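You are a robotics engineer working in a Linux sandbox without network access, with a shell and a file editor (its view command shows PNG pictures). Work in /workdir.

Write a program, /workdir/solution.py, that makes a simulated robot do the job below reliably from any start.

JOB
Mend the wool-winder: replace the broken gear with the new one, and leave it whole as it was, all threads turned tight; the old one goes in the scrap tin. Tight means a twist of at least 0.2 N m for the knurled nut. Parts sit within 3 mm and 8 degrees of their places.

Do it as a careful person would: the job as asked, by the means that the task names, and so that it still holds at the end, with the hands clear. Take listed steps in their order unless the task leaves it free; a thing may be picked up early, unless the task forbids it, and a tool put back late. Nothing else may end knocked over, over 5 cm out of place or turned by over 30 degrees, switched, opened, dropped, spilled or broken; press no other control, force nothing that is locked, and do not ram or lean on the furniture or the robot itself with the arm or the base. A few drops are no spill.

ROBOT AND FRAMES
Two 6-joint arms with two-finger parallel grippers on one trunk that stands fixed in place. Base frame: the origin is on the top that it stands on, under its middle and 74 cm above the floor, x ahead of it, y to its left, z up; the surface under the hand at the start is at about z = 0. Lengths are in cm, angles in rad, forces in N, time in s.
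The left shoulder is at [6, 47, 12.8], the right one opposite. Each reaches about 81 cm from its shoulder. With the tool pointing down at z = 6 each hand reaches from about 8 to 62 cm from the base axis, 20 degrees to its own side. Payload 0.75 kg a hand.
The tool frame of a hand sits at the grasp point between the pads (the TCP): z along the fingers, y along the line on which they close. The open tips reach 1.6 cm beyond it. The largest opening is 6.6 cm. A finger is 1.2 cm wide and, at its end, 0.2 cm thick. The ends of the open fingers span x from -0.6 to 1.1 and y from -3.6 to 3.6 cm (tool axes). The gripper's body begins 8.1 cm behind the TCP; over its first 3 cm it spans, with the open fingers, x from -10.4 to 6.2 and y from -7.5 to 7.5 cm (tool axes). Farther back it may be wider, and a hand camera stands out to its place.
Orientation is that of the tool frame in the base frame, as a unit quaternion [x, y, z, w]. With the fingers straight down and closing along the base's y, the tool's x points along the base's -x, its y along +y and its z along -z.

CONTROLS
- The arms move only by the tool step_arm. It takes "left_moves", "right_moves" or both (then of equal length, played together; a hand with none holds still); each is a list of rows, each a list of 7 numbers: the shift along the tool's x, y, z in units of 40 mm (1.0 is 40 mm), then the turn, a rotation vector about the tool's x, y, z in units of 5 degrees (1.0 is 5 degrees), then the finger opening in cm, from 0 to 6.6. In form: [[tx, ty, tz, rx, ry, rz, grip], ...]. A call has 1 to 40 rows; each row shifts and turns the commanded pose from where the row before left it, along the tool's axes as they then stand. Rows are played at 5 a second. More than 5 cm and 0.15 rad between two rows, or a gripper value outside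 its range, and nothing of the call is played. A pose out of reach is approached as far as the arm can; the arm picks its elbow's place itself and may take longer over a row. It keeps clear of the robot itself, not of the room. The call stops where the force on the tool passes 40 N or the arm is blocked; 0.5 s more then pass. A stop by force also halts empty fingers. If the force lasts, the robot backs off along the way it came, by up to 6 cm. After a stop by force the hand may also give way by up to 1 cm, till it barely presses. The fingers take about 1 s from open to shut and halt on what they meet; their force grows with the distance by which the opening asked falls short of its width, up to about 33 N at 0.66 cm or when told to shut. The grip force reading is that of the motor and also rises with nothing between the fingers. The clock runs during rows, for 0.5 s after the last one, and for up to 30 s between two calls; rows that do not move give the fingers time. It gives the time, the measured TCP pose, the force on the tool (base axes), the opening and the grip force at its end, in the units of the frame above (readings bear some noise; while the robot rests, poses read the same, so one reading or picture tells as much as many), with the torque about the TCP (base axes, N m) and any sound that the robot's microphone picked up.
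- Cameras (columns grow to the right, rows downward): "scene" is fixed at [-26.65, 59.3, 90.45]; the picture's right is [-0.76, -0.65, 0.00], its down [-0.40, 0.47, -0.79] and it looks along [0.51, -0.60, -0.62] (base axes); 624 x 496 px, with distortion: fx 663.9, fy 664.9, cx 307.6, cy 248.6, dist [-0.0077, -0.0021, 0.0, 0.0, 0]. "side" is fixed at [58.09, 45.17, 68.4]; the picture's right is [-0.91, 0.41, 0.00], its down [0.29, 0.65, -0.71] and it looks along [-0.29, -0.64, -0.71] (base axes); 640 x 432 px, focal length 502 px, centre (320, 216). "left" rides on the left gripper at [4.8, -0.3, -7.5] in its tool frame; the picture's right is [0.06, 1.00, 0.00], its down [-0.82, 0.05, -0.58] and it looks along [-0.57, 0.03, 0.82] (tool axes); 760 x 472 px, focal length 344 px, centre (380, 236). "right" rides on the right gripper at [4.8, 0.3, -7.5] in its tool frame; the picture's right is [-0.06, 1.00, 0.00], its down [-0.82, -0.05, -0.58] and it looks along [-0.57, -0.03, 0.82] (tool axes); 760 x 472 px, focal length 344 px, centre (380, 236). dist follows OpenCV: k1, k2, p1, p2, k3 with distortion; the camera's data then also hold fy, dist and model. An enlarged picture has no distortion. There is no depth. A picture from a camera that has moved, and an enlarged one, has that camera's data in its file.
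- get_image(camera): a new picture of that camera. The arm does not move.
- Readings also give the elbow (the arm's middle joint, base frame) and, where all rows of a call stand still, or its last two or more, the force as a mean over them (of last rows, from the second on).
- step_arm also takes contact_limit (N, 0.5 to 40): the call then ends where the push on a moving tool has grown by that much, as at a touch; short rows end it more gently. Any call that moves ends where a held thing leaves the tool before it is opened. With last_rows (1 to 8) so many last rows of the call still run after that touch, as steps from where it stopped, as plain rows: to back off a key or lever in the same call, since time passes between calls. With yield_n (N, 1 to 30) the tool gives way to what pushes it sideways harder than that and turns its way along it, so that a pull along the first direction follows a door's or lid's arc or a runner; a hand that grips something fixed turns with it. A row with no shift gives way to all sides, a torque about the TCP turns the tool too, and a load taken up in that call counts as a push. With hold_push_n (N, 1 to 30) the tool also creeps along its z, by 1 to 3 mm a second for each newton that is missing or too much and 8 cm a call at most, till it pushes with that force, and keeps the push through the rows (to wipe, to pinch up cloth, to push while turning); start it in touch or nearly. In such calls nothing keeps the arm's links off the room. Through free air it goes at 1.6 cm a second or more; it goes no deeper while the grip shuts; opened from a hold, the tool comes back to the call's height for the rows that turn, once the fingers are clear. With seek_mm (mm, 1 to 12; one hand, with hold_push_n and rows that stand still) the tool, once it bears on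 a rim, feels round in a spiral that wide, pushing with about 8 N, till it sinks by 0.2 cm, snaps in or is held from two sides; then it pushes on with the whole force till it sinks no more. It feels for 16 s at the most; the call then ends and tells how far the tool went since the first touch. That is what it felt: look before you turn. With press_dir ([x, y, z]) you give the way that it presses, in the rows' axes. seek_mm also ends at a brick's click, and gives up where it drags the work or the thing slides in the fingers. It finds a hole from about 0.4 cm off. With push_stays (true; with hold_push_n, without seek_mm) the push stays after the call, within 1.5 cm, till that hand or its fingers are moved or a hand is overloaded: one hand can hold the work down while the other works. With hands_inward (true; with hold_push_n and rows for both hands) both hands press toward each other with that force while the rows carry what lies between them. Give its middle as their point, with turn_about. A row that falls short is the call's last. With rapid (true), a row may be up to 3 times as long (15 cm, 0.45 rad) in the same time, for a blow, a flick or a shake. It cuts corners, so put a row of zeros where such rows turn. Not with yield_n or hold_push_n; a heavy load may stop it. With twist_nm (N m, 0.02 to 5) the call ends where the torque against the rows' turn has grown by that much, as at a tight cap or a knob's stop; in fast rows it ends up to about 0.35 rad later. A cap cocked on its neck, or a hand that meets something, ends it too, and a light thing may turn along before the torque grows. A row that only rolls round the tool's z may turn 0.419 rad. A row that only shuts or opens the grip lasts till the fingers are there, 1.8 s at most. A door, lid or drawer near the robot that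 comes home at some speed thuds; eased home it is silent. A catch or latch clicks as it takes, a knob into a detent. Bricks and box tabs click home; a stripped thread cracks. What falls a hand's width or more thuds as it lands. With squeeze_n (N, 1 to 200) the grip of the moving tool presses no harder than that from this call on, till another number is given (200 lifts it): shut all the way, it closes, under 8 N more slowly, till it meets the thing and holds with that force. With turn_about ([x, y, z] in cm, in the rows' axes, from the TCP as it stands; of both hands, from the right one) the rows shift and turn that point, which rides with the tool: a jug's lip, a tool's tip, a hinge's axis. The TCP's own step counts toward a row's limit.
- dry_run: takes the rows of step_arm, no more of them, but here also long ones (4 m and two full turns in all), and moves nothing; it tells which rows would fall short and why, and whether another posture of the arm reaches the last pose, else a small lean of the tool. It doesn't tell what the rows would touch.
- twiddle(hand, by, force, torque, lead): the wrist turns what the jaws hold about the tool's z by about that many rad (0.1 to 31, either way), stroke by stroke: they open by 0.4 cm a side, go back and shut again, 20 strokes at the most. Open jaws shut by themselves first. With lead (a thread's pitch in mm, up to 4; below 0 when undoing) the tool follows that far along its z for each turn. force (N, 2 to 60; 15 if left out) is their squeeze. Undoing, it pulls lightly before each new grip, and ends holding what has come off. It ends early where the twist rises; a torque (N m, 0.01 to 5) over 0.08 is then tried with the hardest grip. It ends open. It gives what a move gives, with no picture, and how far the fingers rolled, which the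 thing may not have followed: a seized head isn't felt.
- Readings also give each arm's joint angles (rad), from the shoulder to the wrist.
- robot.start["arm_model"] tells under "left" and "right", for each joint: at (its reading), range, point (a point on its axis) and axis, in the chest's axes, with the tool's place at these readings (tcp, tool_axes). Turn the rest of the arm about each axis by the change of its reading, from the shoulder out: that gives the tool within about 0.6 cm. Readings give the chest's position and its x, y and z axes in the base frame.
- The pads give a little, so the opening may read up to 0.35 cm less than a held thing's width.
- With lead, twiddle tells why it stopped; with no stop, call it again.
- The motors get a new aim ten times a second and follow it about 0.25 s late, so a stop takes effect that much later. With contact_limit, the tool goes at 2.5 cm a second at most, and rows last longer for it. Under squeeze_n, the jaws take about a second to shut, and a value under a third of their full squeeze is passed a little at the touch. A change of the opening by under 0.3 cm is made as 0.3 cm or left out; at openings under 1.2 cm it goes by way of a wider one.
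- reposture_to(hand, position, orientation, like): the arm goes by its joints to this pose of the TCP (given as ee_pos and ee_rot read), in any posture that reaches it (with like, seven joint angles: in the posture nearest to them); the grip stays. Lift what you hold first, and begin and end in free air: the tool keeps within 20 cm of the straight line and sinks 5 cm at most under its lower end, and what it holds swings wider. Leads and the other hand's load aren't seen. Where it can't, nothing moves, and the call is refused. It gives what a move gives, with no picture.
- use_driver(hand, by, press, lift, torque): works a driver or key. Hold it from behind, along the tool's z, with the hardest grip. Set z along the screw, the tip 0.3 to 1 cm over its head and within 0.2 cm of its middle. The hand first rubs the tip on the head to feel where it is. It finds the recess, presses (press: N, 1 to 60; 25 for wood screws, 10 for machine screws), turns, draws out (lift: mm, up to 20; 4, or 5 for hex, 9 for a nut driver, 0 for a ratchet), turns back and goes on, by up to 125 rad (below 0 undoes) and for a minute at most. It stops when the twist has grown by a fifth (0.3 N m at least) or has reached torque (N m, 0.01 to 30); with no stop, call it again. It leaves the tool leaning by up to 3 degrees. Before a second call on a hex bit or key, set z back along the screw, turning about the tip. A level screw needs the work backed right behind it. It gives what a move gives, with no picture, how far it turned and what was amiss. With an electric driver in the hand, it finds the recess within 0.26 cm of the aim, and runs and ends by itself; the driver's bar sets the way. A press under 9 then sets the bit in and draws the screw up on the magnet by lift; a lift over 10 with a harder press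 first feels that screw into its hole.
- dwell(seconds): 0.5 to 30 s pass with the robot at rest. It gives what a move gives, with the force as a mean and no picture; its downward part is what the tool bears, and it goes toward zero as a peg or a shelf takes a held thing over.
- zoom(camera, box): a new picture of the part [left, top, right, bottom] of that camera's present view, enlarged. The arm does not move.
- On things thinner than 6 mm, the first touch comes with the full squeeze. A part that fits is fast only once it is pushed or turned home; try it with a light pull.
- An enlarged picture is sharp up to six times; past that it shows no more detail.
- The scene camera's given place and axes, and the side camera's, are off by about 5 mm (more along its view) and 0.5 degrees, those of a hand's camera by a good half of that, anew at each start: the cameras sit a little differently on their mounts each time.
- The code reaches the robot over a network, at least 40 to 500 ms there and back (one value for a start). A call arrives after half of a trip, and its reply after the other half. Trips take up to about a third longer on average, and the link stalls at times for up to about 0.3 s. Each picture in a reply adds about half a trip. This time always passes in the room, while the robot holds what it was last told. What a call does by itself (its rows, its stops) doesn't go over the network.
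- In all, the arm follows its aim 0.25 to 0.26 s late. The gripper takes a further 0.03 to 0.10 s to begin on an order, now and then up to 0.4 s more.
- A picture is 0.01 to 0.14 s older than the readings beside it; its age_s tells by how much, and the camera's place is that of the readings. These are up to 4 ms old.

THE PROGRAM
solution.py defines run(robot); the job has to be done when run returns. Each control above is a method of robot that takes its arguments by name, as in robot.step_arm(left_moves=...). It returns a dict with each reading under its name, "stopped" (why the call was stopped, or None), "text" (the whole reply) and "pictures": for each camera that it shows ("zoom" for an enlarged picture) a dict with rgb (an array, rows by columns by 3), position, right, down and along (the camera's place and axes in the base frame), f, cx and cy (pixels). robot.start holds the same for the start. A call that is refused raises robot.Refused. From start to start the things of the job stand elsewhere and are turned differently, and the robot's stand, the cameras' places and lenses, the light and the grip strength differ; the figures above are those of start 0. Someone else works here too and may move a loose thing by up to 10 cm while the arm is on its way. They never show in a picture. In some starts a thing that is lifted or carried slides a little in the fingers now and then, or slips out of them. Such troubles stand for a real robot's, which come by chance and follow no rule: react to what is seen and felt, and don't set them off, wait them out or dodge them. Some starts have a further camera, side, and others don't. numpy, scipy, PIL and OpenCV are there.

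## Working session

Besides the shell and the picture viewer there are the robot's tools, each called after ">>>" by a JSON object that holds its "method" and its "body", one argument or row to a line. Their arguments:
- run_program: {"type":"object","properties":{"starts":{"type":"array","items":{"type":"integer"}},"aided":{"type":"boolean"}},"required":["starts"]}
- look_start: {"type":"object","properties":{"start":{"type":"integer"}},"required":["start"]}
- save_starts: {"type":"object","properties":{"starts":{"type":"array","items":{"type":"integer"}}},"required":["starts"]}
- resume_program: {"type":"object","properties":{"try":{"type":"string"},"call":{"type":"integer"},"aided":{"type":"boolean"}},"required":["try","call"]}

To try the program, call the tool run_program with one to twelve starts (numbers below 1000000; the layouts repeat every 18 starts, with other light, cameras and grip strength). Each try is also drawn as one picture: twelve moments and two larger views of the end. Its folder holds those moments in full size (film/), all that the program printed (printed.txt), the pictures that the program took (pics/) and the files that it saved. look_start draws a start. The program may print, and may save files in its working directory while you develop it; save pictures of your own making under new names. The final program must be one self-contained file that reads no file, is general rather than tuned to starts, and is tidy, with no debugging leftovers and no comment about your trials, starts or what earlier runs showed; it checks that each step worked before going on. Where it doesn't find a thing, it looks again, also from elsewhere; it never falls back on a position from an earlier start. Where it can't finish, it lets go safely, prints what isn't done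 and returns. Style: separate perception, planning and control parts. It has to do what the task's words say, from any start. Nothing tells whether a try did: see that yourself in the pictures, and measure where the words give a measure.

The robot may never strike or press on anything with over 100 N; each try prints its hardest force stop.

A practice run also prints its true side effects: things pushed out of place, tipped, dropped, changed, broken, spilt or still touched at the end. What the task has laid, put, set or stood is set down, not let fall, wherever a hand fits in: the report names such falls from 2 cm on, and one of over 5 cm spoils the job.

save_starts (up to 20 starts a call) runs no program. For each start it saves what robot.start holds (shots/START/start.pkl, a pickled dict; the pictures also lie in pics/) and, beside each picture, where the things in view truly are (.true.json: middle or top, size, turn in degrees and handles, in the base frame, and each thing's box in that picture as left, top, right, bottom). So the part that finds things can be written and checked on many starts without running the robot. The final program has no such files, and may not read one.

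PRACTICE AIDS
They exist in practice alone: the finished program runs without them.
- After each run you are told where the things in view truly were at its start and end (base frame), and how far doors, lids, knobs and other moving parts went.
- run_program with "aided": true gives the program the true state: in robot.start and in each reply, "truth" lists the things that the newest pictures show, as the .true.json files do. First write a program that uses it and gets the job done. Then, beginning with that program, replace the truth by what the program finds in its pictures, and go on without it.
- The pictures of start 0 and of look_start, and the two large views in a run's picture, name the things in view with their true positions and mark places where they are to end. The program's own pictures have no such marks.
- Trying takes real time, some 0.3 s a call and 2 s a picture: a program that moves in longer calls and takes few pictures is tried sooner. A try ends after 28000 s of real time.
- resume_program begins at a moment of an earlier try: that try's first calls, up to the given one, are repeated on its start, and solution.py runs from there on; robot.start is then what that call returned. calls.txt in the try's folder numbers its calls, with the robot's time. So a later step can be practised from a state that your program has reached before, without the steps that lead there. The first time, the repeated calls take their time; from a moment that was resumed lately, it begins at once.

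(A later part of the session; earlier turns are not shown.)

```bash
cd /workdir && cat ev.sh lg.sh; ./ev.sh 039_start114 | head -150
```

```text
#!/bin/bash
./lg.sh $1 ${2:-0} ${3:-99999} 400 | python3 -c "
import sys,re
last='';seen={};pend=[];prev=None;n=0
for l in sys.stdin:
    l=l.rstrip()
    m=re.search(r'est-true (\[.*?\]) true_in_W (\[.*?\]).*tilt \d+/(\d+)',l)
    if m: last='err%s W%s t%s'%m.groups()
    if not re.search(r'STEP|DROP|FOUND|TROUBLE| take |SLIP |!!',l) or 'on purpose' in l or 'twist_nm' in l or 'heard' in l and 'None' in l: continue
    if 'FOUND' in l: l=re.sub(r'\[.*?\] ','',l)+' '+last
    if 'DROP' in l: l=re.sub(r'\(\[[^]]*\], array','',l); l=re.sub(r'row \d+ from \[\S+ \S+ (\S+) ?\]',r'z\1',l)
    if ' take ' in l: l=re.sub(r'\[.*?\] ?','',l)
    l=re.sub(r'(\d\.\d)\d',r'\1',l).replace(' ]',']')
    k=re.sub(r'[-\d. ]','',l)
    if 'STEP (' in l: seen={}; pend=[l]; continue
    if ' take ' in l and 'ODD' not in l and pend: continue
    seen[k]=seen.get(k,0)+1
    if seen[k]>2: n+=1; continue
    if n: print('   ..%d'%n)
    for p in pend: print(p)
    pend=[];n=0; print(l[:${4:-130}])
"
#!/bin/bash
# lg.sh run from to : compact log
awk -v a=$2 -v b=$3 '{n=substr($1,2)+0} $1 ~ /^#/ && n>=a && n<=b' $(ls -d /workdir/runs/$1 /workdir/runs/$1_* 2>/dev/null | head -1)/log.txt | sed -E 's/(fix . \[[^]]*\]) \[[^]]*\] \[[^]]*\] \[[^]]*\]/\1/; s/ +/ /g; s/\[ /[/g; s/the commanded pose is now the measured one//' | cut -c1-${4:-170}
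#14 FOUND new gear board lean 0 err[0.0 -0.0 -0.0] W[25.4 4.5 1.5] t0
#46 STEP ('guide', 'holder')
#126 TROUBLE in line_up the hand does not come to rest where it should []
#151 STEP ('turntable', 'board')
#190 DROP turntable z9.0 [([-2.0, 7.0, 2.7]), 123)]
#194 FOUND turntable astray lean 123 err[0.0 -0.0 0.1] W[-2.0 7.0 2.7] t123
#194 take turntable from astray right pitch 90 -> board ODD w5.8 aside 0.0 pick -33 put +44 tilt 46
#206 TROUBLE in watch a thing is not where it was []
#212 FOUND turntable astray lean 123 err[0.0 -0.0 0.1] W[-2.0 7.0 2.7] t123
#212 take turntable from astray right pitch 90 -> board ODD w2.0 aside -0.5 pick -44 put +50 tilt 40
#257 FOUND turntable board lean 0 err[0.0 0.0 0.0] W[12.9 10.6 2.9] t0
#309 STEP ("crank's nut", 'board')
#388 DROP crank's nut z7.2 [([-16.6, 4.6, 1.6]), 0), ([8.0, -0.0, 5.6]), 0)]
#392 FOUND crank's nut board lean 0 err[-0.0 0.1 0.] W[-16.6 4.6 1.6] t0
#392 STEP ("guide's nut", 'board')
#466 DROP guide's nut z2.9 [([-16.6, 4.6, 1.6]), 0), ([17.4, -2.4, 1.6]), 0)]
#470 FOUND guide's nut board lean 0 err[0.0 -0.0 -0.0] W[17.4 -2.4 1.6] t0
#618 STEP ('bridge', 'seat')
#620 TROUBLE in watch a thing is not where it was []
#624 FOUND bridge board lean 0 err[-0.0 0.0 0.1] W[45.3 12.3 1.3] t0
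#624 take bridge from board right pitch 0 -> seat 
#625 !! step_arm {} | stopped in row 4 (right hand): the force on the tool passed its limit at 49 N (the readings are from after t
#625 TROUBLE in travel stopped in row 4 (right hand): the force on the tool passed its limit at 49 N (the readings are from after 
#625 take bridge from board right pitch 0 -> seat 
#683 STEP ("crank's nut", 'seat')
#683 take crank's nut from board left pitch 10 -> board ODD w2.5 aside 0.0 pick -10 put -10 tilt 0
#717 FOUND crank's nut board lean 0 err[0.0 0.0 -0.0] W[-20.5 8.7 1.6] t0
#717 take crank's nut from board left pitch 0 -> seat 
#981 STEP ('guide', 'seat')
#1024 TROUBLE in line_up the hand does not come to rest where it should []
#1026 take guide from holder right pitch 0 -> seat 
#1172 STEP ('turntable', 'seat')
#1241 TROUBLE in line_up the hand does not come to rest where it should []
#1287 TROUBLE in line_up the hand does not come to rest where it should []
   ..1
#1352 take turntable from board right pitch 0 -> seat 
   ..2
#1458 STEPFAIL
```

```bash
cd /workdir && cat src/a_geom.py src/b_model.py
```

```text
import contextlib
import copy
import functools
import itertools

import cv2
import numpy as np
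from scipy.spatial import cKDTree
from scipy.spatial.transform import Rotation

# ======================================================================================
# Geometry: rigid frames and simple convex solids (lengths in cm, angles in rad)
# ======================================================================================

UP = np.array([0.0, 0.0, 1.0])


def unit(v):
    v = np.asarray(v, float)
    return v / np.maximum(np.linalg.norm(v, axis=-1, keepdims=True), 1e-12)


def rot(vector):
    return cv2.Rodrigues(np.array(vector, float))[0]


def rot_z(angle):
    return rot([0.0, 0.0, angle])


def rotvec(matrix):
    return Rotation.from_matrix(matrix).as_rotvec()


def wrap(angle, period=2 * np.pi):
    return (angle + period / 2) % period - period / 2


def circle(count):
    return np.arange(count) * 2 * np.pi / count


def angle_between(a, b):
    return np.arccos(np.clip((np.sum(a * b) - 1) / 2, -1, 1))


class Pose:
    """A rigid frame: x_outer = R @ x_inner + p."""

    def __init__(self, p=(0.0, 0.0, 0.0), R=None):
        self.p = np.array(p, float)
        self.R = np.eye(3) if R is None else np.array(R, float)

    def __matmul__(self, other):
        return Pose(self.R @ other.p + self.p, self.R @ other.R)

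    def __call__(self, points):
        return np.asarray(points, float) @ self.R.T + self.p

    def inv(self):
        return Pose(-self.R.T @ self.p, self.R.T)

    def shifted(self, shift):
        return Pose(self.p + shift, self.R)

    def turned(self, vector, pivot):
        turn = rot(vector)
        return Pose(pivot + turn @ (self.p - pivot), turn @ self.R)

    @property
    def yaw(self):
        return np.arctan2(self.R[1, 0] - self.R[0, 1], self.R[0, 0] + self.R[1, 1])

    @property
    def lean(self):
        return np.arccos(np.clip(self.R[2, 2], -1, 1))


def flat(x, y, z, yaw=0.0):
    return Pose([x, y, z], rot_z(yaw))


def rim_outline(eye, core, tangent, face_a, face_b, radius, creases=False):
    """Where an edge between two faces, rounded by radius, forms the outline seen from eye, or a crease within it."""
    sight = unit(core - eye)
    a, b = np.sum(face_a * sight, 1), np.sum(face_b * sight, 1)
    keep = (a * b < 0) | creases & (np.maximum(a, b) < -0.2)
    out = unit(np.cross(tangent, sight))
    out *= np.sign(np.sum(out * (face_a + face_b), 1))[:, None]
    bulge = np.where((a * b < 0)[:, None], out, unit(face_a + face_b))
    return (core + radius * bulge)[keep], out[keep]


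class Round:
    """An upright cylinder or cone. Solids without colour or edges hide things, but their outline is not used."""

    def __init__(self, colour, z0, z1, r0, r1=None, at=(0.0, 0.0), bevel=0.0, edges=True):
        self.colour, self.z0, self.z1, self.bevel, self.edges = colour, z0, z1, bevel, edges
        self.r0, self.r1 = r0, r0 if r1 is None else r1
        self.at = np.array([at[0], at[1], 0.0])
        self.slope = (self.r1 - self.r0) / (z1 - z0)

    def outline(self, eye, spacing, creases):
        count = int(np.clip(2 * np.pi * max(self.r0, self.r1) / spacing, 24, 120))
        angle = circle(count)
        radial = np.c_[np.cos(angle), np.sin(angle), 0 * angle]
        tangent, side = np.cross(UP, radial), unit(radial - self.slope * UP)
        found = []
        for z, r, way in ((self.z0, self.r0, -1), (self.z1, self.r1, 1)):
            core = self.at + (r - self.bevel) * radial + (z - way * self.bevel) * UP
            found.append(rim_outline(eye, core, tangent, side, 0 * side + way * UP, self.bevel, creases))
        offset = eye - self.at
        ratio = (self.r0 + self.slope * (eye[2] - self.z0)) / max(np.hypot(*offset[:2]), 1e-6)
        heights = np.arange(self.z0 + spacing / 2 + self.bevel, self.z1 - self.bevel, spacing)
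        if abs(ratio) < 1 and len(heights):
            for way in (-1, 1):
                a = np.arctan2(offset[1], offset[0]) + way * np.arccos(ratio)
                radial = np.array([np.cos(a), np.sin(a), 0.0])
                radii = self.r0 + self.slope * (heights - self.z0)
                points = self.at + np.outer(radii, radial) + np.outer(heights, UP)
                found.append((points, 0 * points + unit(radial - self.slope * UP)))
        return [np.vstack(part) for part in zip(*found)]

    def hit(self, eye, rays):
        """Distance along each ray to this solid, or infinity."""
        o = eye - self.at
        r_eye, r_ray = self.r0 + self.slope * (o[2] - self.z0), self.slope * rays[:, 2]
        a = rays[:, 0] ** 2 + rays[:, 1] ** 2 - r_ray ** 2
        b = rays[:, :2] @ o[:2] - r_eye * r_ray
        root = b * b - a * (o[:2] @ o[:2] - r_eye ** 2)
        with np.errstate(all="ignore"):
            t = (-b - np.sqrt(root)) / a
            z = o[2] + t * rays[:, 2]
            best = np.where((z >= self.z0) & (z <= self.z1) & (t > 0), t, np.inf)
            for z, r in ((self.z0, self.r0), (self.z1, self.r1)):
                t = (z - o[2]) / rays[:, 2]
                inside = np.hypot(o[0] + t * rays[:, 0], o[1] + t * rays[:, 1]) <= r
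                best = np.where(inside & (t > 0), np.minimum(best, t), best)
        return best

    def distance(self, points):
        x, y, z = (points - self.at).T
        out = np.hypot(x, y) - self.r0 - self.slope * (np.clip(z, self.z0, self.z1) - self.z0)
        beyond = np.maximum(self.z0 - z, z - self.z1)
        return np.hypot(np.maximum(out, 0), np.maximum(beyond, 0)) + np.minimum(np.maximum(out, beyond), 0)

    def skin(self):
        angle, z = np.meshgrid(circle(12), np.linspace(self.z0, self.z1, int(self.z1 - self.z0) + 2))
        r = self.r0 + self.slope * (z - self.z0)
        return self.at + np.stack([r * np.cos(angle), r * np.sin(angle), z], -1).reshape(-1, 3)


class Spot(Round):
    """A level disc on the face of another solid, such as the mouth of a hole."""

    def __init__(self, colour, z, r, at=(0.0, 0.0), edges=True):
        super().__init__(colour, z, z + 0.004, r, at=at, edges=edges)

    def outline(self, eye, spacing, creases):
        return super().outline(eye, spacing, False)


class Block:
    """A box along the axes of its body."""

    def __init__(self, colour, low, high, bevel=0.0, edges=True):
        self.colour, self.bevel, self.edges = colour, bevel, edges
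        self.low, self.high = np.array(low, float), np.array(high, float)

    def outline(self, eye, spacing, creases):
        axes, ends = np.eye(3), (self.low + self.bevel, self.high - self.bevel)
        found = []
        for along in range(3):
            i, j = (along + 1) % 3, (along + 2) % 3
            steps = np.arange(ends[0][along] + spacing / 2, ends[1][along], spacing)
            for end_i in (0, 1):
                for end_j in (0, 1):
                    core = np.outer(steps, axes[along]) + ends[end_i][i] * axes[i] + ends[end_j][j] * axes[j]
                    found.append(rim_outline(eye, core, 0 * core + axes[along], 0 * core + (2 * end_i - 1) * axes[i],
                                             0 * core + (2 * end_j - 1) * axes[j], self.bevel))
        return [np.vstack(part) for part in zip(*found)]

    def hit(self, eye, rays):
        with np.errstate(all="ignore"):
            a, b = (self.low - eye) / rays, (self.high - eye) / rays
        enter, leave = np.minimum(a, b).max(1), np.maximum(a, b).min(1)
        return np.where((enter <= leave) & (enter > 0), enter, np.inf)

    def distance(self, points):
        out = np.maximum(self.low - points, points - self.high)
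        return np.linalg.norm(np.maximum(out, 0), axis=1) + np.minimum(out.max(1), 0)

    def skin(self):
        steps = [np.linspace(a, b, int((b - a) / 1.5) + 2) for a, b in zip(self.low, self.high)]
        points = np.stack(np.meshgrid(*steps), -1).reshape(-1, 3)
        return points[self.distance(points) > -1e-6]


class Body:
    """Solids that move together."""

    creases = False     # whether it is also known by the edges between its own faces

    def __init__(self, solids, pose=None):
        self.solids, self.pose = list(solids), pose or Pose()
        self.bulk = [solid for solid in self.solids if not isinstance(solid, Spot)]
        self.points = np.vstack([solid.skin() for solid in self.bulk])
        self.middle = (self.points.min(0) + self.points.max(0)) / 2
        self.radius = np.linalg.norm(self.points - self.middle, axis=1).max()

    def at(self, pose):
        twin = copy.copy(self)
        twin.pose = pose
        return twin

    def skin(self):
        return self.pose(self.points)

    def distance(self, points):
        local = self.pose.inv()(points)
        return np.min([solid.distance(local) for solid in self.bulk], 0)

    def nearest(self, points, limit):
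        """The least distance of any of the points, or limit if that is less."""
        points = points[np.linalg.norm(points - self.pose(self.middle), axis=1) < self.radius + limit]
        return min(limit, self.distance(points).min()) if len(points) else limit


class Ground(Body):
    """A body so broad that it is enough to test the points of other bodies against it."""

    def skin(self):
        return np.zeros((0, 3))


def moved(bodies, motion):
    return [body.at(motion @ body.pose) for body in bodies]


def apart(movers, things, limit):
    """The least distance from the movers to the things, or limit if that is less."""
    for mover in movers:
        skin = mover.skin()
        for thing in things:
            if np.linalg.norm(mover.pose(mover.middle) - thing.pose(thing.middle)) < mover.radius + thing.radius + limit:
                limit = min(thing.nearest(skin, limit), mover.nearest(thing.skin(), limit))
    return limit


def room(movers, things, limit):
    """As apart, with the table among the things."""
    return apart(movers, things, min([limit] + [mover.skin()[:, 2].min() for mover in movers]))


def lying(body, R):
    """The pose of a body that is turned by R and rests on level ground, with its middle over the origin."""
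    return Pose([*(-R @ body.middle)[:2], -np.min(body.points @ R[2])], R)


# ======================================================================================
# The things on the bench. The winder's frame has x along its base towards the yarn
# guide and z up from the table; each part's frame is at the foot of its own axis.
# ======================================================================================

BOARD_Z, BASE_TOP, GEAR_Z, GEAR_TOP, BRIDGE_TOP, HUB_TOP = 0.9, 2.5, 2.7, 3.9, 5.0, 6.7
NUT_X, LARGE_X, IDLER_X, SMALL_X, GUIDE_X, BRIDGE_X = (-12.0, 8.11), -7.11, -1.06, 3.19, 12.31, 0.1
NUT_FREE = 0.57          # how far above its seat a nut rests when it is off the thread
TIN_AT, TIN_FLOOR, HOLDER_AT = (-22.5, 0.5), 0.4, (19.5, 1.0)


class Teeth:
    """The ring of teeth round a gear's top face."""

    def __init__(self, count, x, z):
        self.count, self.centre = count, np.array([x, 0.0, z])
        self.root, self.tip = 0.15 * count - 0.37, 0.15 * count + 0.25
        self.pitch = 2 * np.pi / count

    def solids(self, colour):
        x, _, z = self.centre
        return [Round("any", z - 1.2, z - 0.01, self.tip, at=(x, 0), edges=False), Spot(colour, z, self.root, (x, 0))]


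IDLER_TEETH, LARGE_TEETH, SMALL_TEETH = Teeth(16, 0, 1.2), Teeth(24, LARGE_X, GEAR_TOP), Teeth(12, SMALL_X, GEAR_TOP)


def hub_solids(teeth):
    at = teeth.centre[:2]
    return [Round("slate", GEAR_TOP, HUB_TOP, 0.89, at=at, bevel=0.25), Round("steel", HUB_TOP, 7.5, 0.5, at=at),
            Round("steel", 7.5, 7.8, 0.5, 0.38, at=at)]


def base_solids():
    solids = [Block("green", (-14.5, -5.2, 1.5), (14.5, 5.2, BASE_TOP), bevel=0.45),
              Round("post", BASE_TOP, 4.2, 0.89, at=(GUIDE_X, 0)), Spot("hole", 4.2, 0.43, (GUIDE_X, 0)),
              Round("any", BASE_TOP, 4.9, 0.38, at=(IDLER_X, 0), edges=False)]
    for x in NUT_X:
        solids += [Round("post", BASE_TOP, 4.2, 0.79, at=(x, 0)), Round("steel", 4.2, 6.06, 0.3, at=(x, 0), bevel=0.1)]
    for teeth in (LARGE_TEETH, SMALL_TEETH):
        solids += teeth.solids("slate") + hub_solids(teeth)
    return solids


def tin_solids():
    solids = [Block("steel", (-5, -5, 0), (5, 5, TIN_FLOOR), edges=False)]
    for way in (-1, 1):
        for order in (1, -1):
            for colour, half, z0, z1 in ((None, 5.0, 0.0, 2.7), ("steel", 3.9, 2.7, 2.8)):
                corners = np.sort([(way * 4.7, -half)[::order], (way * 5.0, half)[::order]], 0)
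                solids.append(Block(colour, (*corners[0], z0), (*corners[1], z1)))
    return solids


BOARD = [Block("board", (-35.2, -25.2, BOARD_Z - 0.01), (35.2, 25.2, BOARD_Z)),
         Block("wood", (-36.0, -26.0, -2.0), (36.0, 26.0, BOARD_Z - 0.01), edges=False)]
RAILS = [Block("wood", (at - 0.5, -3.4, BOARD_Z), (at + 0.5, 2.6, BOARD_Z + 1)) for at in (-5, 7)]
LEAFLET = [Block("white", (-21.0, 0.0, -0.2), (21.0, 30.0, 0.0))]
LEAFLET_AT = Pose([0.0, 6.3, BOARD_Z], rot([1.08, 0.0, 0.0]))
HOLDER = [Round("wood", 0.0, 2.4, 1.3), Spot("hole", 2.4, 0.43)]
HOLDER_SEAT = 0.4


class Part(Body):
    """A part of the winder, with the measures for taking it and for putting it on its seat."""

    def __init__(self, name, solids, seat, entry, width, tips, handles, rights, rests, tumbles, clear=None, sides=24,
                 pad=0.3, squeeze=200, fit="loose", teeth=None, grips=None, most_pitch=0.6):
        super().__init__(solids)
        self.name, self.fit, self.teeth = name, fit, teeth
        self.seat = Pose([seat[0], 0.0, seat[1]])
        self.entry = entry                # height above the seat at which it meets what it slides onto
        self.clear = clear or entry       # height above the seat at which it may move sideways
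        self.rest = NUT_FREE if fit == "thread" else 0.0
        self.sides = sides                # the number of equal turns about its axis that leave it the same

        self.width, self.squeeze = width, squeeze
        self.tips, self.pad = tips, pad   # in its regular grasp: the finger tips' height, its axis along the tool's x
        self.grips = circle(sides) if grips is None else grips    # the turns at which the fingers can take it so
        self.most_pitch = most_pitch      # how far the tool may then lean

        self.rests = rests                # the turns from upright in which it can rest on level ground
        self.tumbles = tumbles            # further ones, in which it may lean on something
        self.handles = handles            # x, z, width and number of sides of the places by which it can then be taken
        self.rights = rights              # the tilt from which it is sure to settle upright; None if it cannot stand

        self.fast = fit == "push"         # whether it has snapped onto its shaft
        self.place = "seat"               # or "board", "hand", "holder", "tin", "astray", or None while it is lost
        self.tried = []                   # the tool's orientations in which it has not been got hold of

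    @property
    def creases(self):
        return self.place in (None, "astray")


def tilts(axis, degrees):
    return [np.radians(angle) * np.eye(3)[axis] for angle in degrees]


def make_parts():
    over, half_over = tilts(1, (30, 60, 80, 110, 150)), tilts(1, (25, 55))

    def bore(radius):
        return Spot("hole", -0.004, radius)

    def gear(name, colour):
        return Part(name, IDLER_TEETH.solids(colour) + [Spot("hole", 1.205, 0.43)], (IDLER_X, GEAR_Z), entry=2.2,
                    clear=5.2, width=5.25, tips=0.2, sides=16, squeeze=20, teeth=IDLER_TEETH, most_pitch=0.4,
                    handles=[(0, 0.7, 5.25, 16)], rights=0.8, rests=tilts(1, (0, 90)), tumbles=half_over)

    def nut(name, x):
        return Part(name, [Round("brass", 0, 1.29, 1.3), Spot("hole", 1.29, 0.32), bore(0.32)], (x, BRIDGE_TOP),
                    entry=1.06, width=2.5, tips=0.25, pad=0.08, fit="thread", most_pitch=0.0,
                    handles=[(0, 0.7, 2.5, 24)], rights=0.8, rests=tilts(1, (0, 90)), tumbles=half_over)

    holes = [(IDLER_X, 0.47), (GUIDE_X, 0.45), (LARGE_X, 0.97), (SMALL_X, 0.97)] + [(x, 0.38) for x in NUT_X]
    bridge = [Block("cream", (-13.6, -1.6, 0), (13.6, 1.6, 0.8))]
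    bridge += [Spot("hole", 0.8, r, (x - BRIDGE_X, 0)) for x, r in holes]
    guide = [Round("steel", 0, 2.0, 0.39), Round("steel", 2.0, 2.32, 0.78), Round("steel", 2.32, 5.97, 0.39),
             Round("blue", 5.97, 6.25, 0.9), Round("blue", 6.25, 7.0, 0.5, edges=False),
             Round("blue", 7.0, 8.6, 0.87, bevel=0.28)]
    crank = [Round("red", 0, 2.0, 1.28, bevel=0.28), Block("red", (-5.2, -0.78, 0), (0, 0.78, 0.8), bevel=0.16),
             Round("knob", 0.8, 2.15, 0.54, 0.89, at=(-4.4, 0)), Round("knob", 1.72, 3.6, 0.88, at=(-4.4, 0), bevel=0.43),
             bore(0.5)]
    cone = [Round("orange", 0, 6.97, 2.105, 1.56), Spot("hole", 6.97, 1.16), bore(1.16)]
    turntable = [Round("cream", 0, 1.0, 2.9), Round("cream", 1.0, 4.0, 1.05, bevel=0.3), bore(0.5)]
    parts = [
        Part("cone", cone, (SMALL_X, 7.7), entry=3.0, width=3.55, tips=3.7, squeeze=15,
             handles=[(0, 4.7, 3.5, 24), (0, 5.8, 3.3, 24), (0, 3.2, 3.7, 24)], rights=0.3,
             rests=tilts(1, (0, 94.5, 180)), tumbles=over),
        Part("guide", guide, (GUIDE_X, 3.0), entry=2.0, width=1.65, tips=7.1,
             handles=[(0, 7.8, 1.65, 24), (0, 4.15, 0.75, 24), (0, 0.5, 0.75, 24)], rights=None,
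             rests=tilts(1, [89]), tumbles=over[:4]),
        Part("turntable", turntable, (SMALL_X, HUB_TOP), entry=1.15, width=2.05, tips=1.6, grips=circle(12), fit="push",
             handles=[(0, 3.0, 2.05, 24), (0, 0.5, 5.75, 24)], rights=0.9, rests=tilts(1, (0, 124, 180)), tumbles=over),
        Part("crank", crank, (LARGE_X, HUB_TOP), entry=1.15, width=2.5, tips=0.25, sides=1, fit="push",
             grips=np.add.outer(circle(2), [-0.3, 0.0, 0.3]).ravel(),
             handles=[(-4.4, 2.7, 1.72, 24), (0, 1.2, 2.5, 24), (-2.5, 0.4, 1.55, 2)], rights=0.45,
             rests=tilts(0, (0, 90, -90)) + tilts(1, [160]),
             tumbles=tilts(0, (30, 60, 120, 150, -30, -60, -120, -150)) + tilts(1, (-30, 30, 60))),
        nut("crank's nut", NUT_X[0]), nut("guide's nut", NUT_X[1]),
        Part("bridge", bridge, (BRIDGE_X, 4.2), entry=2.5, clear=3.7, width=3.15, tips=0.1, sides=1, grips=circle(2),
             most_pitch=0.4, handles=[(x, 0.4, 3.15, 2) for x in (0, -2.5, 2.5, -5, 5, -9, 9)], rights=0.0,
             rests=tilts(0, [0]), tumbles=tilts(1, (-22, -11, 11, 22)) + tilts(0, (-35, 35))),
        gear("broken gear", "yellow"), gear("new gear", "white")]
    return {part.name: part for part in parts}
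```

```bash
cd /workdir && cat src/i_arm.py
```

```text
# ======================================================================================
# Control: one arm
# ======================================================================================

JOINT_SCATTER = np.array([1.3, 2.2, 2.0, 2.5, 2.0, 2.5]) / 1000
JOINT_LAG = np.array([[-4, -27, -10, -4, -4, -4], [4, 9, 10, 4, 4, 4]]) / 1000   # when turning back, and on
LAG_SPREAD = np.array([20, 40, 30, 25, 25, 20]) / 1000
JOINT_STIFFNESS = np.array([170, 265, 230, 60, 60, 16])     # N m / rad
SAG = 0.5
EXACT, FINE, ROUGH = (0.04, 0.1, 0.01), (0.06, 0.15, 0.01), (0.15, 0.3, 0.02)   # sideways, in height, in angle


def joints_to_move(jacobian, miss, within):
    """The joint turns that best remove a miss. Each joint that breaks free lands a little off, so few are used."""
    scale = 1 / np.array([within[0], within[0], within[1], within[2], within[2], within[2]])
    weighted, wanted = jacobian * scale[:, None], miss * scale
    best, best_cost = np.zeros(6), np.inf
    for pattern in range(1, 64):
        used = np.array([pattern >> j & 1 for j in range(6)], bool)
        turns = np.zeros(6)
        turns[used] = np.linalg.lstsq(weighted[:, used], wanted, rcond=None)[0]
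        cost = np.sum((weighted @ turns - wanted) ** 2) + np.sum((weighted * JOINT_SCATTER)[:, used] ** 2)
        if cost < best_cost:
            best, best_cost = turns, cost
    return best


def is_within(miss, within, factor=1.0):
    return np.all(np.array([np.hypot(*miss[:2]), abs(miss[2]), np.linalg.norm(miss[3:])]) < np.multiply(within, factor))


class Link:
    """The robot and its latest readings."""

    def __init__(self, robot):
        self.robot, self.readings, self.sounds, self.arms = robot, dict(robot.start), [], []

    def call(self, name, **arguments):
        try:
            reply = getattr(self.robot, name)(**arguments)
        except self.robot.Refused as refusal:
            raise Trouble(f"refused: {refusal}")
        self.readings.update(reply)
        self.sounds += str(reply.get("heard", "")).replace(",", " ").split()
        return reply


class Arm:
    """Moves one hand to true poses, allowing for joint friction and for the error of its readings."""

    def __init__(self, link, side):
        self.link, self.side = link, side
        link.arms.append(self)
        start = link.robot.start
        self.chain = Chain(start["arm_model"][side], Pose(start["chest position"], np.transpose(start["chest axes"])))
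        self.command, self.grip, self.lag = self.read(), OPEN, JOINT_LAG.copy()
        self.nominal_mount = self.read().inv() @ View(start["pictures"][side]).camera
        self.mount = self.nominal_mount
        self.misreading, self.fixed_at = Misreading(self.chain), None
        self.push, self.strain = 0.0, np.zeros(6)         # the force that it is told to push with, and the joints' share
        self.grasp = None                                 # the grasp that it last reached for
        self.load = self.hold = self.first_hold = None    # the part in the hand, and its pose in the tool's frame

    def reading(self, name):
        return self.link.readings[f"{self.side}_{name}"]

    @property
    def gap(self):
        return self.reading("finger_gap")

    @property
    def force(self):
        return np.array(self.reading("contact_force"))

    @property
    def twist(self):
        """The torque with which the hand turns something clockwise."""
        return -self.read().R[:, 2] @ self.reading("ft_torque")

    def holds(self):
        return self.grip < self.gap and abs(self.gap - self.grasp.width) < 0.3 + 0.12 * self.grasp.width

    def read(self):
        return Pose(self.reading("ee_pos"), Rotation.from_quat(self.reading("ee_rot")).as_matrix())

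    @property
    def pose(self):
        return self.as_true(self.read())

    def as_true(self, read):
        return displaced(read, self.misreading.at(read))

    def as_read(self, pose):
        return displaced(pose, -self.misreading.at(pose))

    def jacobian(self):
        return self.chain.jacobian(self.read())

    @property
    def focus(self):
        """The point in the tool's frame that has to be placed well."""
        return self.hold.p if self.load else PINCH

    def miss(self, goal):
        pose = self.pose
        return np.r_[goal(self.focus) - pose(self.focus), rotvec(goal.R @ pose.R.T)]

    def look(self):
        view = View(self.link.call("get_image", camera=self.side)["pictures"][self.side])
        view.read = view.camera @ self.nominal_mount.inv()
        view.tool = self.as_true(view.read)
        view.camera = view.tool @ self.mount
        hide_fingers(view, view.tool, self.gap)
        return view

    def calibrate_mount(self):
        view = View(self.link.call("get_image", camera=self.side)["pictures"][self.side])
        self.mount, share = find_mount(view, self.nominal_mount, self.gap)
        return share > 0.6

    def doubt(self):
        """How far the hand may be from where it is thought to be."""
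        if self.fixed_at is None:
            return 2.0
        change = difference(self.read(), self.fixed_at)
        return min(0.15 + 0.02 * np.linalg.norm(change[:3]) + 0.1 * np.linalg.norm(change[3:]), 0.6)

    def correct(self, view, motion, sure):
        """Take note that a picture was taken from a pose that differs by motion from the one believed."""
        view.camera, view.tool = motion @ view.camera, motion @ view.tool
        self.misreading.learn(view.read, difference(view.tool, view.read), sure)
        self.fixed_at = view.read
        if self.load:
            self.load.pose = view.screens[-1].pose = view.tool @ self.hold

    def play(self, rows, end, **options):
        """Play rows that bring the commanded pose to end. Tells whether they were stopped by the twist."""
        for first in range(0, len(rows), 40):
            reply = self.link.call("step_arm", **{self.side + "_moves": rows[first:first + 40]}, **options)
            if reply["stopped"] or "out of reach" in reply["text"]:
                for arm in self.link.arms if reply["stopped"] else [self]:
                    arm.command, arm.push, arm.strain = arm.read(), 0.0, np.zeros(6)
                if reply["stopped"] and "twist_nm" in options:
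                    return True
                raise Trouble(reply["stopped"] or "a pose is out of reach")
        self.command = end
        return False

    def row(self, shift=(0, 0, 0), turn=(0, 0, 0)):
        return [*(float(s) / 4 for s in shift), *(float(t) / 5 for t in np.degrees(turn)), float(self.grip)]

    def send(self, commands, step):
        rows, at = [], self.command
        for command in commands:
            turn = rotvec(at.R.T @ command.R)
            count = int(np.ceil(max(np.linalg.norm(command.p - at.p) / step, np.linalg.norm(turn) / 0.145) - 1e-6))
            rows += [self.row((at.R @ rot(turn * k / count)).T @ (command.p - at.p) / count, turn / count)
                     for k in range(count)]
            at = command
        self.play(rows or [self.row()], at)

    def travel(self, route):
        self.push, self.strain = 0.0, np.zeros(6)
        self.send([self.as_read(pose).shifted(SAG * UP) for pose in route], step=3.2)

    def nudge(self, goal, within=FINE, step=0.8, free=True, push=(0.0, 0.0, 0.0)):
        """A short straight move, with each joint commanded past its goal by what its friction holds back.

        For a push, the joints are also strained so that no sideways force comes with it.
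        """
        start, jacobian = self.read(), self.jacobian()
        at_focus = jacobian + np.r_[np.cross(jacobian[3:].T, start.R @ self.focus).T, np.zeros((3, 6))]
        needed = joints_to_move(at_focus, self.miss(goal), within)
        ahead, middle = np.linalg.solve(jacobian, difference(self.command, start)) - self.strain, self.lag.mean(0)
        still = middle + 0.6 * (np.clip(ahead, *self.lag) - middle)
        lead = np.where(needed == 0, still, np.where(needed > 0, self.lag[1], self.lag[0]))
        self.push, self.strain = np.linalg.norm(push), push @ at_focus[:3] / 100 / JOINT_STIFFNESS
        commands = [displaced(start, jacobian @ (needed + lead + self.strain))]
        if free and np.linalg.norm((jacobian @ needed)[:3]) > 0.6:
            commands.insert(0, displaced(start, jacobian @ (middle + 0.8 * (lead - middle))))
        self.send(commands, step)
        if free:
            self.learn_lag(needed)

    def learn_lag(self, turns):
        """Note how far the joints trail their command after turns through free air.

        The last joint bears no weight. If it seems to trail much, it is the idea of the commanded pose that is off.
        """
        ahead = np.linalg.solve(self.jacobian(), difference(self.command, self.read()))
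        for j in np.flatnonzero(turns):
            way = int(turns[j] > 0)
            change = np.clip(ahead[j] - self.lag[way, j], -0.02, 0.02)
            self.lag[way, j] += 0.4 * change
            self.lag[:, j] += 0.15 * change
        self.lag = np.clip(self.lag, JOINT_LAG - LAG_SPREAD, JOINT_LAG + LAG_SPREAD)
        self.command = self.command @ flat(0, 0, 0, np.clip(ahead[5], -0.012, 0.012) - ahead[5])

    def settle(self, goal, within=FINE, tries=6):
        """Nudge through free air until the hand is close to a pose."""
        for attempt in range(tries):
            if is_within(self.miss(goal), within, 1 + 0.08 * attempt):
                return
            self.nudge(goal, within)

    def relax(self):
        """Stop pushing on whatever the hand touches."""
        self.push, self.strain = 0.0, np.zeros(6)
        self.send([displaced(self.read(), self.jacobian() @ self.lag.mean(0))], step=1.0)

    def back_off(self):
        """Leave what the fingers touch or stand round, going back along them."""
        self.relax()
        lifted = self.pose.shifted(0.7 * UP)
        self.travel([lifted, within_reach(self, backed_off(lifted, BACK_OFF - 1))])

    def slide(self, distance, stride, force=4, line=None, resume=False, sound=None, along=UP):
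        """Go straight up or along a way, or against it for a negative distance. Tells whether the hand got there, or
        the sound has been heard.

        While it is free it keeps to line. Where it is held back it gives way sideways and pushes, up to force.
        """
        way, push, R = np.copysign(1.0, distance) * along, self.push * resume, (line or self.pose).R
        end = way @ self.pose(self.focus) + abs(distance)
        for _ in range(40):
            at = self.pose(self.focus)
            if end - way @ at < 0.1 or sound in self.link.sounds:
                return True
            lead, start = min(end - way @ at, 0.2 if push else stride), line(self.focus) if line and not push else at
            aim = start + (way @ (at - start) + lead) * way
            try:
                self.nudge(Pose(aim - R @ self.focus, R), (0.06, 0.08, 0.012), free=False, push=push * way)
            except Trouble:
                if sound not in self.link.sounds:
                    raise
            gain, felt = way @ (self.pose(self.focus) - at), np.linalg.norm(self.force)
            if sound in self.link.sounds:
                return True
            if gain > max(0.35 * lead, 0.15):
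                push = max(push - 10 * max(gain - 0.2, 0), 0.0)
            elif felt > 35 or push >= force + 6 * (-way @ self.force < force + 3):
                break
            else:
                push += 4 if 0 < push < force - 4 and felt < 22 else 2
        return False

    def wiggle(self, radius, twist):
        """Circle the command sideways, and rock it about the vertical, keeping up the push."""
        middle, about = self.command, self.command(self.focus)
        ring = [middle.turned(twist * np.sin(angle) * UP, about).shifted(radius * rot_z(angle)[:, 0])
                for angle in circle(8)]
        self.send(ring + [middle], step=1.0)

    @property
    def roll(self):
        return self.chain.posture(self.command)[2]

    def roll_to(self, roll, per_row=0.41, **options):
        """Turn the last joint alone. Tells whether the twist stopped it."""
        turn = self.roll - roll
        count = max(1, int(np.ceil(abs(turn) / per_row)))
        return self.play([self.row(turn=(0, 0, turn / count))] * count, self.command @ flat(0, 0, 0, turn), **options)

    def set_grip(self, gap, **options):
        self.grip = gap
        self.play([self.row()], self.command, **options)
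```

```bash
cd /workdir && cat src/j_skills.py src/z_job.py
```

```text
# ======================================================================================
# Control: the skills of the two arms
# ======================================================================================

STROKE, NUT_GAP = 2.8, 3.6      # a stroke on a nut runs between these rolls of the wrist; the opening between strokes
TIGHT = 0.27                    # N m, with a margin for the noise of the reading
FEEL = [(0.0, 0.0)] * 2 + [radius * rot_z(angle)[:2, 0] for radius, first in ((0.12, 0.0), (0.22, 0.6))
                           for angle in first + circle(5) * 2]


class Hands:
    """Takes, carries, fits and turns the parts."""

    def __init__(self, robot):
        self.link, self.bench = Link(robot), Bench()
        self.arms = [Arm(self.link, "left"), Arm(self.link, "right")]
        self.eyes = Eyes(self.link, self.arms, self.bench)
        self.at_work = []

    def other(self, arm):
        return self.arms[arm is self.arms[0]]

    def fly(self, arm, goal, alone=True):
        """Go through free air to a pose, or to just above it. The other arm makes way first."""
        other = self.other(arm)
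        if alone:
            self.rest(other)
        if arm not in self.at_work:
            self.at_work.append(arm)
        arm.travel(plan_route(arm, goal, self.bench.obstacles() + [hand_at(other.pose, other.gap)]))

    def rest(self, arm):
        if arm in self.at_work:
            self.fly(arm, resting_pose(arm), alone=False)
            self.at_work.remove(arm)

    def line_up(self, arm, thing, goal, within=FINE):
        """Look at a thing and correct until the hand is at goal(), a pose that depends on what is seen."""
        for attempt in range(6):
            self.eyes.watch(arm, thing)
            miss = arm.miss(goal())
            if is_within(miss, within, 1.6 + 0.3 * attempt):
                return
            arm.settle(goal(), within if np.linalg.norm(miss[:3]) < 1.5 else ROUGH)
        raise Trouble("the hand does not come to rest where it should")

    # ---- looking ----

    def stand_by(self, arm):
        """Find where a hand's camera sits, and take the arm out of the fixed cameras' view."""
        seen = arm.calibrate_mount()
        arm.travel(arm.chain.between(arm.pose, resting_pose(arm)))
        if not (seen or arm.calibrate_mount()):
            raise Trouble("a hand's camera does not show its fingers")

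    def look_round(self):
        """Survey the bench with a fixed camera, or else with a hand's camera from high above."""
        if any(self.eyes.survey(view, 0.002) for view in self.eyes.fixed_views()):
            return
        for arm in self.arms:
            self.fly(arm, viewpoint(arm, self.bench.base.pose.p, 30))
            if self.eyes.survey(arm.look(), 0.05):
                return
        raise Trouble("no camera shows the winder on its board")

    def take_bearings(self, arm):
        self.fly(arm, viewpoint(arm, self.bench.base.pose([-5.0, 0.0, 0.0]), 18))
        self.eyes.watch(arm, self.bench.base)

    def look_down_on(self, spot, height, sought):
        arm = nearer(self.arms, spot)
        arm.grip = arm.grip if arm.load else OPEN
        self.fly(arm, viewpoint(arm, spot, spot[2] + height))
        view = self.eyes.look(arm)
        self.eyes.review_around(arm, view, spot, sought)
        return view

    def hunt(self, thing):
        """Look for a thing where it was last, and then further and further from there. A find is checked from near by."""
        bench, last, unseen = self.bench, thing.pose, search_area(self.bench, self.arms)
        spot = start = np.array([*last(thing.middle)[:2], unseen[0, 2]])
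        if isinstance(thing, Part):
            thing.place = None
        while len(unseen):
            view = self.look_down_on(spot, 14, thing)
            if self.eyes.find(view, thing, spot, 14, HINT):
                middle = thing.pose(thing.middle)
                if self.eyes.find(self.look_down_on(middle, 9, thing), thing, middle, max(3, thing.radius), PROOF):
                    if isinstance(thing, Part):
                        thing.place = bench.whereabouts(thing)
                    return
            thing.pose, distance = last, np.linalg.norm(unseen - spot, axis=1)
            unseen = unseen[(distance > 4) & ~((distance < 13) & self.eyes.shows(view, unseen, thing))]
            spot = next_spot(unseen, start)
        raise Trouble("a thing is nowhere to be seen")

    # ---- taking ----

    def reach_for(self, arm, part, grasp, gap):
        """Bring the open fingers round a part."""
        def ready():
            tool = part.pose @ grasp
            return tool.shifted(grasp.depth(tool, part) * grasp.way_out(tool))

        arm.grasp, arm.grip = grasp, gap
        self.fly(arm, ready())
        self.line_up(arm, part, ready)
        goal = part.pose @ grasp
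        out = grasp.way_out(goal)
        arm.slide(out @ arm.miss(goal)[:3], stride=0.9, line=goal, along=out)
        if out @ arm.miss(goal)[:3] < -0.35:
            raise Trouble(f"the fingers do not get round the {part.name}")
        self.eyes.watch(arm, part)
        arm.settle(part.pose @ grasp, (0.09, 0.2, 0.02), tries=4)

    def grip(self, arm, part):
        arm.set_grip(0.0, squeeze_n=part.squeeze)
        if not arm.holds():
            raise Trouble(f"the fingers have missed the {part.name}")

    def withdraw(self, arm, part):
        """Take the open fingers away from a part."""
        tool = arm.pose
        arm.slide(arm.grasp.depth(tool, part) + 0.1, stride=2.0, force=8, line=tool, along=arm.grasp.way_out(tool))

    def take(self, part, move):
        arm, screwed = move.arm, part.fit == "thread" and part.place == "seat"
        part.tried.append(part.pose.R @ move.grasp.R)
        self.link.sounds.clear()
        if screwed:
            self.loosen(arm, part)
        self.reach_for(arm, part, move.grasp, move.grasp.opening())
        hold, top = arm.pose.inv() @ part.pose, arm.pose.p[2] + rise_from(part)
        hold.p[1] -= hold(move.grasp([0.0, move.grasp.aside, 0.0]))[1]
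        self.grip(arm, part)
        if move.hold:
            self.pull_off(arm, part, move.hold)
        elif screwed:
            self.lift_nut(arm, part)
        for way in (UP, move.grasp.way_out(arm.pose), UP):
            if arm.slide(max(top - arm.pose.p[2], 0.0), stride=0.7, force=8, along=way):
                break
            arm.wiggle(0.4, 0.03)
        else:
            raise Trouble(f"the {part.name} does not come free")
        if not arm.holds():
            raise Trouble(f"the {part.name} has stayed behind")
        arm.load, arm.hold, arm.first_hold, part.place = part, hold, hold, "hand"
        self.bench.reserved.pop(part, None)
        self.eyes.look(arm)
        part.tried.clear()
        if move.hold:
            self.rest(self.other(arm))

    def press_with_tips(self, arm, pose, force):
        """Come to a pose on the winder along the shut fingers, and press down there."""
        arm.grip = 0.0
        self.fly(arm, backed_off(pose, BACK_OFF).shifted(0.8 * UP), alone=False)
        self.line_up(arm, self.bench.base, lambda: backed_off(pose, BACK_OFF / 2).shifted(0.8 * UP), ROUGH)
        self.line_up(arm, self.bench.base, lambda: pose.shifted(0.5 * UP), ROUGH)
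        arm.slide(-2.5, stride=0.4, force=force, line=pose)

    def pull_off(self, arm, part, hold):
        """Pull a gripped part off its shaft while the other hand keeps the winder down."""
        helper = self.other(arm)
        self.press_with_tips(helper, hold, 20)
        popped = arm.slide(1.6, stride=0.2, force=30, sound="pop")
        part.fast = not popped or (arm.force[2] < -14 and "pop" not in self.link.sounds)
        if part.fast:
            arm.relax()
        helper.back_off()
        if part.fast:
            raise Trouble(f"the {part.name} does not come off")

    # ---- putting ----

    def put(self, arm, target):
        part = arm.load

        def tool(height, aside=(0.0, 0.0)):
            pose = target.pose.shifted([*aside, height])
            if part.teeth and target.place == "seat":
                now = np.clip(wrap((arm.pose @ arm.hold).yaw - pose.yaw), -0.1, 0.1)
                pose = pose @ flat(0, 0, 0, now + wrap(self.bench.mesh() - now, part.teeth.pitch))
            return pose @ arm.hold.inv()

        if target.place == "tin":
            self.fly(arm, tool(9.0))
            self.eyes.watch(arm, target.anchor)
        self.fly(arm, tool(target.clear + 0.6))
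        if target.entry:
            if target.clear > target.entry:
                self.line_up(arm, target.anchor, lambda: tool(target.clear + 0.5), ROUGH)
            self.insert(arm, target, tool)
            part.fast = part.fit == "push"
        else:
            self.eyes.look(arm)
            arm.settle(tool(target.clear + 0.3), ROUGH, tries=3)
            arm.slide(tool(-1.2).p[2] - arm.pose.p[2], stride=0.4, line=tool(0.0))
            if self.height(arm, target) > 1.0:
                raise Trouble(f"something is in the way of the {part.name}")
        self.release(arm, target.place)

    def height(self, arm, target):
        return (arm.pose @ arm.hold).p[2] - target.pose.p[2]

    def insert(self, arm, target, tool):
        """Lower a part onto its pin or into its hole; where it catches, lift it and try a little to the side."""
        over = target.entry + 0.25
        for aside in FEEL:
            self.line_up(arm, target.anchor, lambda: tool(over, aside), EXACT)
            arm.slide(target.entry - 0.5 - self.height(arm, target), stride=0.4)
            self.eyes.watch(arm, target.anchor)
            if self.height(arm, target) < target.entry - 0.22 and self.bring_home(arm, target):
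                return
            if not arm.slide(over + 0.2 - self.height(arm, target), stride=0.5, force=8):
                break
        raise Trouble(f"the {arm.load.name} does not go in")

    def bring_home(self, arm, target):
        """Push a part that has entered all the way down, shaking it where it sticks."""
        part = arm.load
        for shake in (0.0, 0.3, 0.5, 0.7):
            if shake:
                arm.wiggle(shake, 0.1 if part.teeth else 0.02)
            arm.slide(-self.height(arm, target) - 0.8, stride=0.4, force=4 + 6 * shake, resume=shake > 0, sound="snap")
            self.eyes.watch(arm, target.anchor)
            if part.fit == "push" and self.height(arm, target) < 0.45:
                arm.slide(-1.5, stride=0.2, force=32, resume=True, sound="snap")
            if ("snap" in self.link.sounds) if part.fit == "push" else (self.height(arm, target) < 0.2):
                return True
        self.eyes.watch(arm, target.anchor)
        return self.height(arm, target) < 0.1

    def release(self, arm, place):
        part = arm.load
        arm.relax()
        part.pose, part.place, arm.load = arm.pose @ arm.hold, place, None
        part.fast |= part.fit == "push" and place == "seat" and "snap" in self.link.sounds
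        arm.set_grip(arm.grasp.opening(place))
        self.withdraw(arm, part)
        if arm.grasp.regular:
            self.eyes.watch(arm, part)
        else:
            self.hunt(part)

    # ---- nuts ----

    def reach_for_stroke(self, arm, nut, roll):
        yaw = arm.chain.bearing(nut.pose.p) + roll
        self.reach_for(arm, nut, grasp_on(nut, yaw - nut.pose.yaw, 0.0), NUT_GAP)

    def centre_on(self, arm, nut, within):
        """Bring the wrist's axis onto that of the nut, so that the fingers drag nothing as they turn."""
        self.eyes.watch(arm, nut)
        goal = nut.pose @ grasp_on(nut, yaw_and_lean(arm.pose)[0] - nut.pose.yaw, 0.0)
        if np.hypot(*arm.miss(goal)[:2]) > 1.1:
            raise Trouble(f"the {nut.name} is no longer between the fingers")
        arm.settle(goal, within, tries=4)

    def swing_back(self, arm, nut, roll):
        arm.set_grip(NUT_GAP)
        self.centre_on(arm, nut, (0.25, 0.4, 0.05))
        arm.roll_to(roll)
        self.centre_on(arm, nut, (0.08, 0.15, 0.015))

    def loosen(self, arm, nut):
        """Undo a nut until it no longer rises."""
        self.reach_for_stroke(arm, nut, -STROKE)
        for _ in range(9):
            last = self.bench.height(nut) > NUT_FREE - 0.08
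            self.grip(arm, nut)
            arm.roll_to(STROKE)
            if last:
                break
            self.swing_back(arm, nut, -STROKE)
        arm.set_grip(NUT_GAP)
        self.withdraw(arm, nut)

    def lift_nut(self, arm, nut):
        """Lift a gripped nut a little, and see that the winder does not come with it."""
        start, seated = arm.pose, nut.pose
        arm.slide(0.5, stride=0.25)
        nut.pose = seated.shifted(arm.pose.p - start.p)
        self.eyes.watch(arm, self.bench.base)
        if arm.pose.p[2] < start.p[2] + 0.22:
            nut.pose = seated
            raise Trouble(f"the {nut.name} is still on its thread")

    def tighten(self, nut):
        """Run a nut down, slowly towards the end, and then turn it tight."""
        arm = nearer(self.arms, nut.pose.p)
        self.reach_for_stroke(arm, nut, STROKE)
        for _ in range(12):
            self.grip(arm, nut)
            per_row = 0.41 if self.bench.height(nut) > 0.3 else 0.16
            if arm.roll_to(0.35 - STROKE, per_row, twist_nm=0.1) and self.turn_tight(arm):
                break
            self.swing_back(arm, nut, STROKE)
        else:
            raise Trouble(f"the {nut.name} does not get tight")
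        arm.set_grip(NUT_GAP)
        self.withdraw(arm, nut)
        self.eyes.watch(arm, nut)
        if self.bench.height(nut) > 0.3:
            raise Trouble(f"the {nut.name} has jammed above the bridge")

    def turn_tight(self, arm):
        """Turn on in small steps. Tells whether the twist has risen to what is asked for."""
        twists = [0.0]
        while len(twists) < 7 and np.mean(twists[-2:]) < TIGHT + 0.06:
            arm.roll_to(arm.roll - 0.05)
            twists.append(arm.twist)
        return np.mean(sorted(twists)[-2:]) > TIGHT


# ======================================================================================
# The job
# ======================================================================================

STEPS = [("cone", "board"), ("guide", "holder"), ("turntable", "board"), ("crank", "board"), ("crank's nut", "board"),
         ("guide's nut", "board"), ("bridge", "board"), ("broken gear", "tin"), ("new gear", "seat"), ("bridge", "seat"),
         ("crank's nut", "seat"), ("guide's nut", "seat"), ("crank's nut", "tight"), ("guide's nut", "tight"),
         ("guide", "seat"), ("crank", "seat"), ("turntable", "seat"), ("cone", "seat"), ("guide", "checked"),
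         ("cone", "checked")]
WORDS = {"board": "take the {} off", "holder": "take the {} out", "tin": "put the {} in the scrap tin",
         "seat": "fit the {}", "tight": "tighten the {}", "checked": "look the {} over"}


class Job:
    """Runs the steps in their order, and puts right what goes wrong on the way."""

    def __init__(self, robot):
        self.hands = Hands(robot)
        self.bench, self.arms, self.eyes = self.hands.bench, self.hands.arms, self.hands.eyes
        self.steps = list(STEPS)

    def insist(self, action, *arguments):
        lost = None
        for attempt in range(12):
            try:
                if attempt:
                    self.recover(set_down=attempt % 3 == 0)
                if lost:
                    self.hands.hunt(lost)
                    lost = None
                return action(*arguments)
            except Trouble as trouble:
                print(f"Trouble: {trouble}.")
                lost = trouble.thing if isinstance(trouble, Lost) else lost
        raise Trouble("too many attempts have failed")

    def recover(self, set_down):
        """Bring the hands clear of what they touch. A part that is still held is kept, or set down to be taken anew."""
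        for arm in sorted(self.hands.at_work, key=lambda arm: arm.gap):
            part = arm.load
            if part:
                part.pose = arm.pose @ arm.hold
            if part and not arm.holds():
                part.place = arm.load = None
            if arm.load and self.bench.socket(part, -0.25):
                arm.slide(-3.0, stride=0.4)
                self.hands.release(arm, self.bench.socket(part, 0.0))
            elif arm.load and room([part], self.bench.obstacles(), 1.5) < 1.5:
                arm.relax()
                arm.slide(2.0, stride=0.7, force=8)
            elif not arm.load and room([hand_at(arm.pose, arm.gap)], self.bench.obstacles(), 1.5) < 1.5:
                if arm.grip < arm.gap - 0.5:
                    arm.relax()
                    arm.set_grip(min(OPEN, arm.gap + 1.0))
                arm.back_off()
        for arm in self.arms:
            if arm.load and set_down:
                self.put_held(arm, "board")

    def get_ready(self):
        for arm in self.arms:
            self.insist(self.hands.stand_by, arm)
        self.insist(self.hands.look_round)
        for arm in self.arms:
            self.insist(self.hands.take_bearings, arm)
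        self.insist(self.hands.hunt, self.bench.parts["new gear"])
        reserve_room(self.bench, self.arms)

    def put_held(self, arm, place):
        grasp = Grasp(arm.hold.inv(), arm.grasp.width, arm.grasp.regular)
        target = plan_for_held(self.bench, arm, self.hands.other(arm), arm.load, grasp, place)
        if not target:
            raise Trouble(f"there is no room for the {arm.load.name}")
        self.hands.put(arm, target)

    def plan(self, part, place):
        """The next move that brings a part nearer to a place."""
        self.bench.let_rest(part)
        loose, move = part.place in ("board", "astray"), None
        if not loose or part.place == "board" and len(part.tried) < 3:
            move = plan_move(self.bench, self.arms, part, place)
        if loose and not move:
            move = plan_rescue(self.bench, self.arms, part)
        if not move:
            self.bench.reserved.clear()
            raise Lost(part) if loose else Trouble(f"no arm can take the {part.name}")
        return move

    def bring(self, part, place):
        for _ in range(8):
            if part.place == place and (place != "seat" or self.bench.is_home(part)):
                return
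            if part.place is None:
                self.hands.hunt(part)
            elif part.place == "hand":
                self.put_held(self.arms[self.arms[1].load is part], place)
            else:
                move = self.plan(part, place)
                self.hands.take(part, move)
                self.hands.put(move.arm, move.target)
        raise Trouble(f"the {part.name} does not stay where it is put")

    def do_next_step(self):
        name, goal = self.steps[0]
        if goal == "tight":
            self.insist(self.hands.tighten, self.bench.parts[name])
        elif goal == "checked":
            self.insist(self.inspect, self.bench.parts[name])
        else:
            self.insist(self.bring, self.bench.parts[name], goal)
        self.steps.pop(0)

    def inspect(self, part):
        """See from above that a part is still on its seat, and fit it anew if it is not."""
        if part.place == "seat":
            view = self.hands.look_down_on(part.pose(part.middle), 8, part)
            if not self.eyes.locate_on_seat(view, part):
                self.hands.hunt(part)
        self.bring(part, "seat")

    def finish(self):
        """Let go of anything that is still held, and take the hands away."""
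        if self.steps:
            self.recover(set_down=True)
        for arm in self.arms:
            arm.grip = arm.grip if arm.load else OPEN
            self.hands.rest(arm)


def run(robot):
    job = Job(robot)
    try:
        job.get_ready()
        while job.steps:
            job.do_next_step()
    except Trouble as trouble:
        print(f"Giving up: {trouble}. Not done: " + "; ".join(WORDS[goal].format(name) for name, goal in job.steps))
    try:
        job.finish()
    except Trouble as trouble:
        print(f"The hands could not be cleared: {trouble}.")
    if not job.steps:
        print("The winder is mended.")
```

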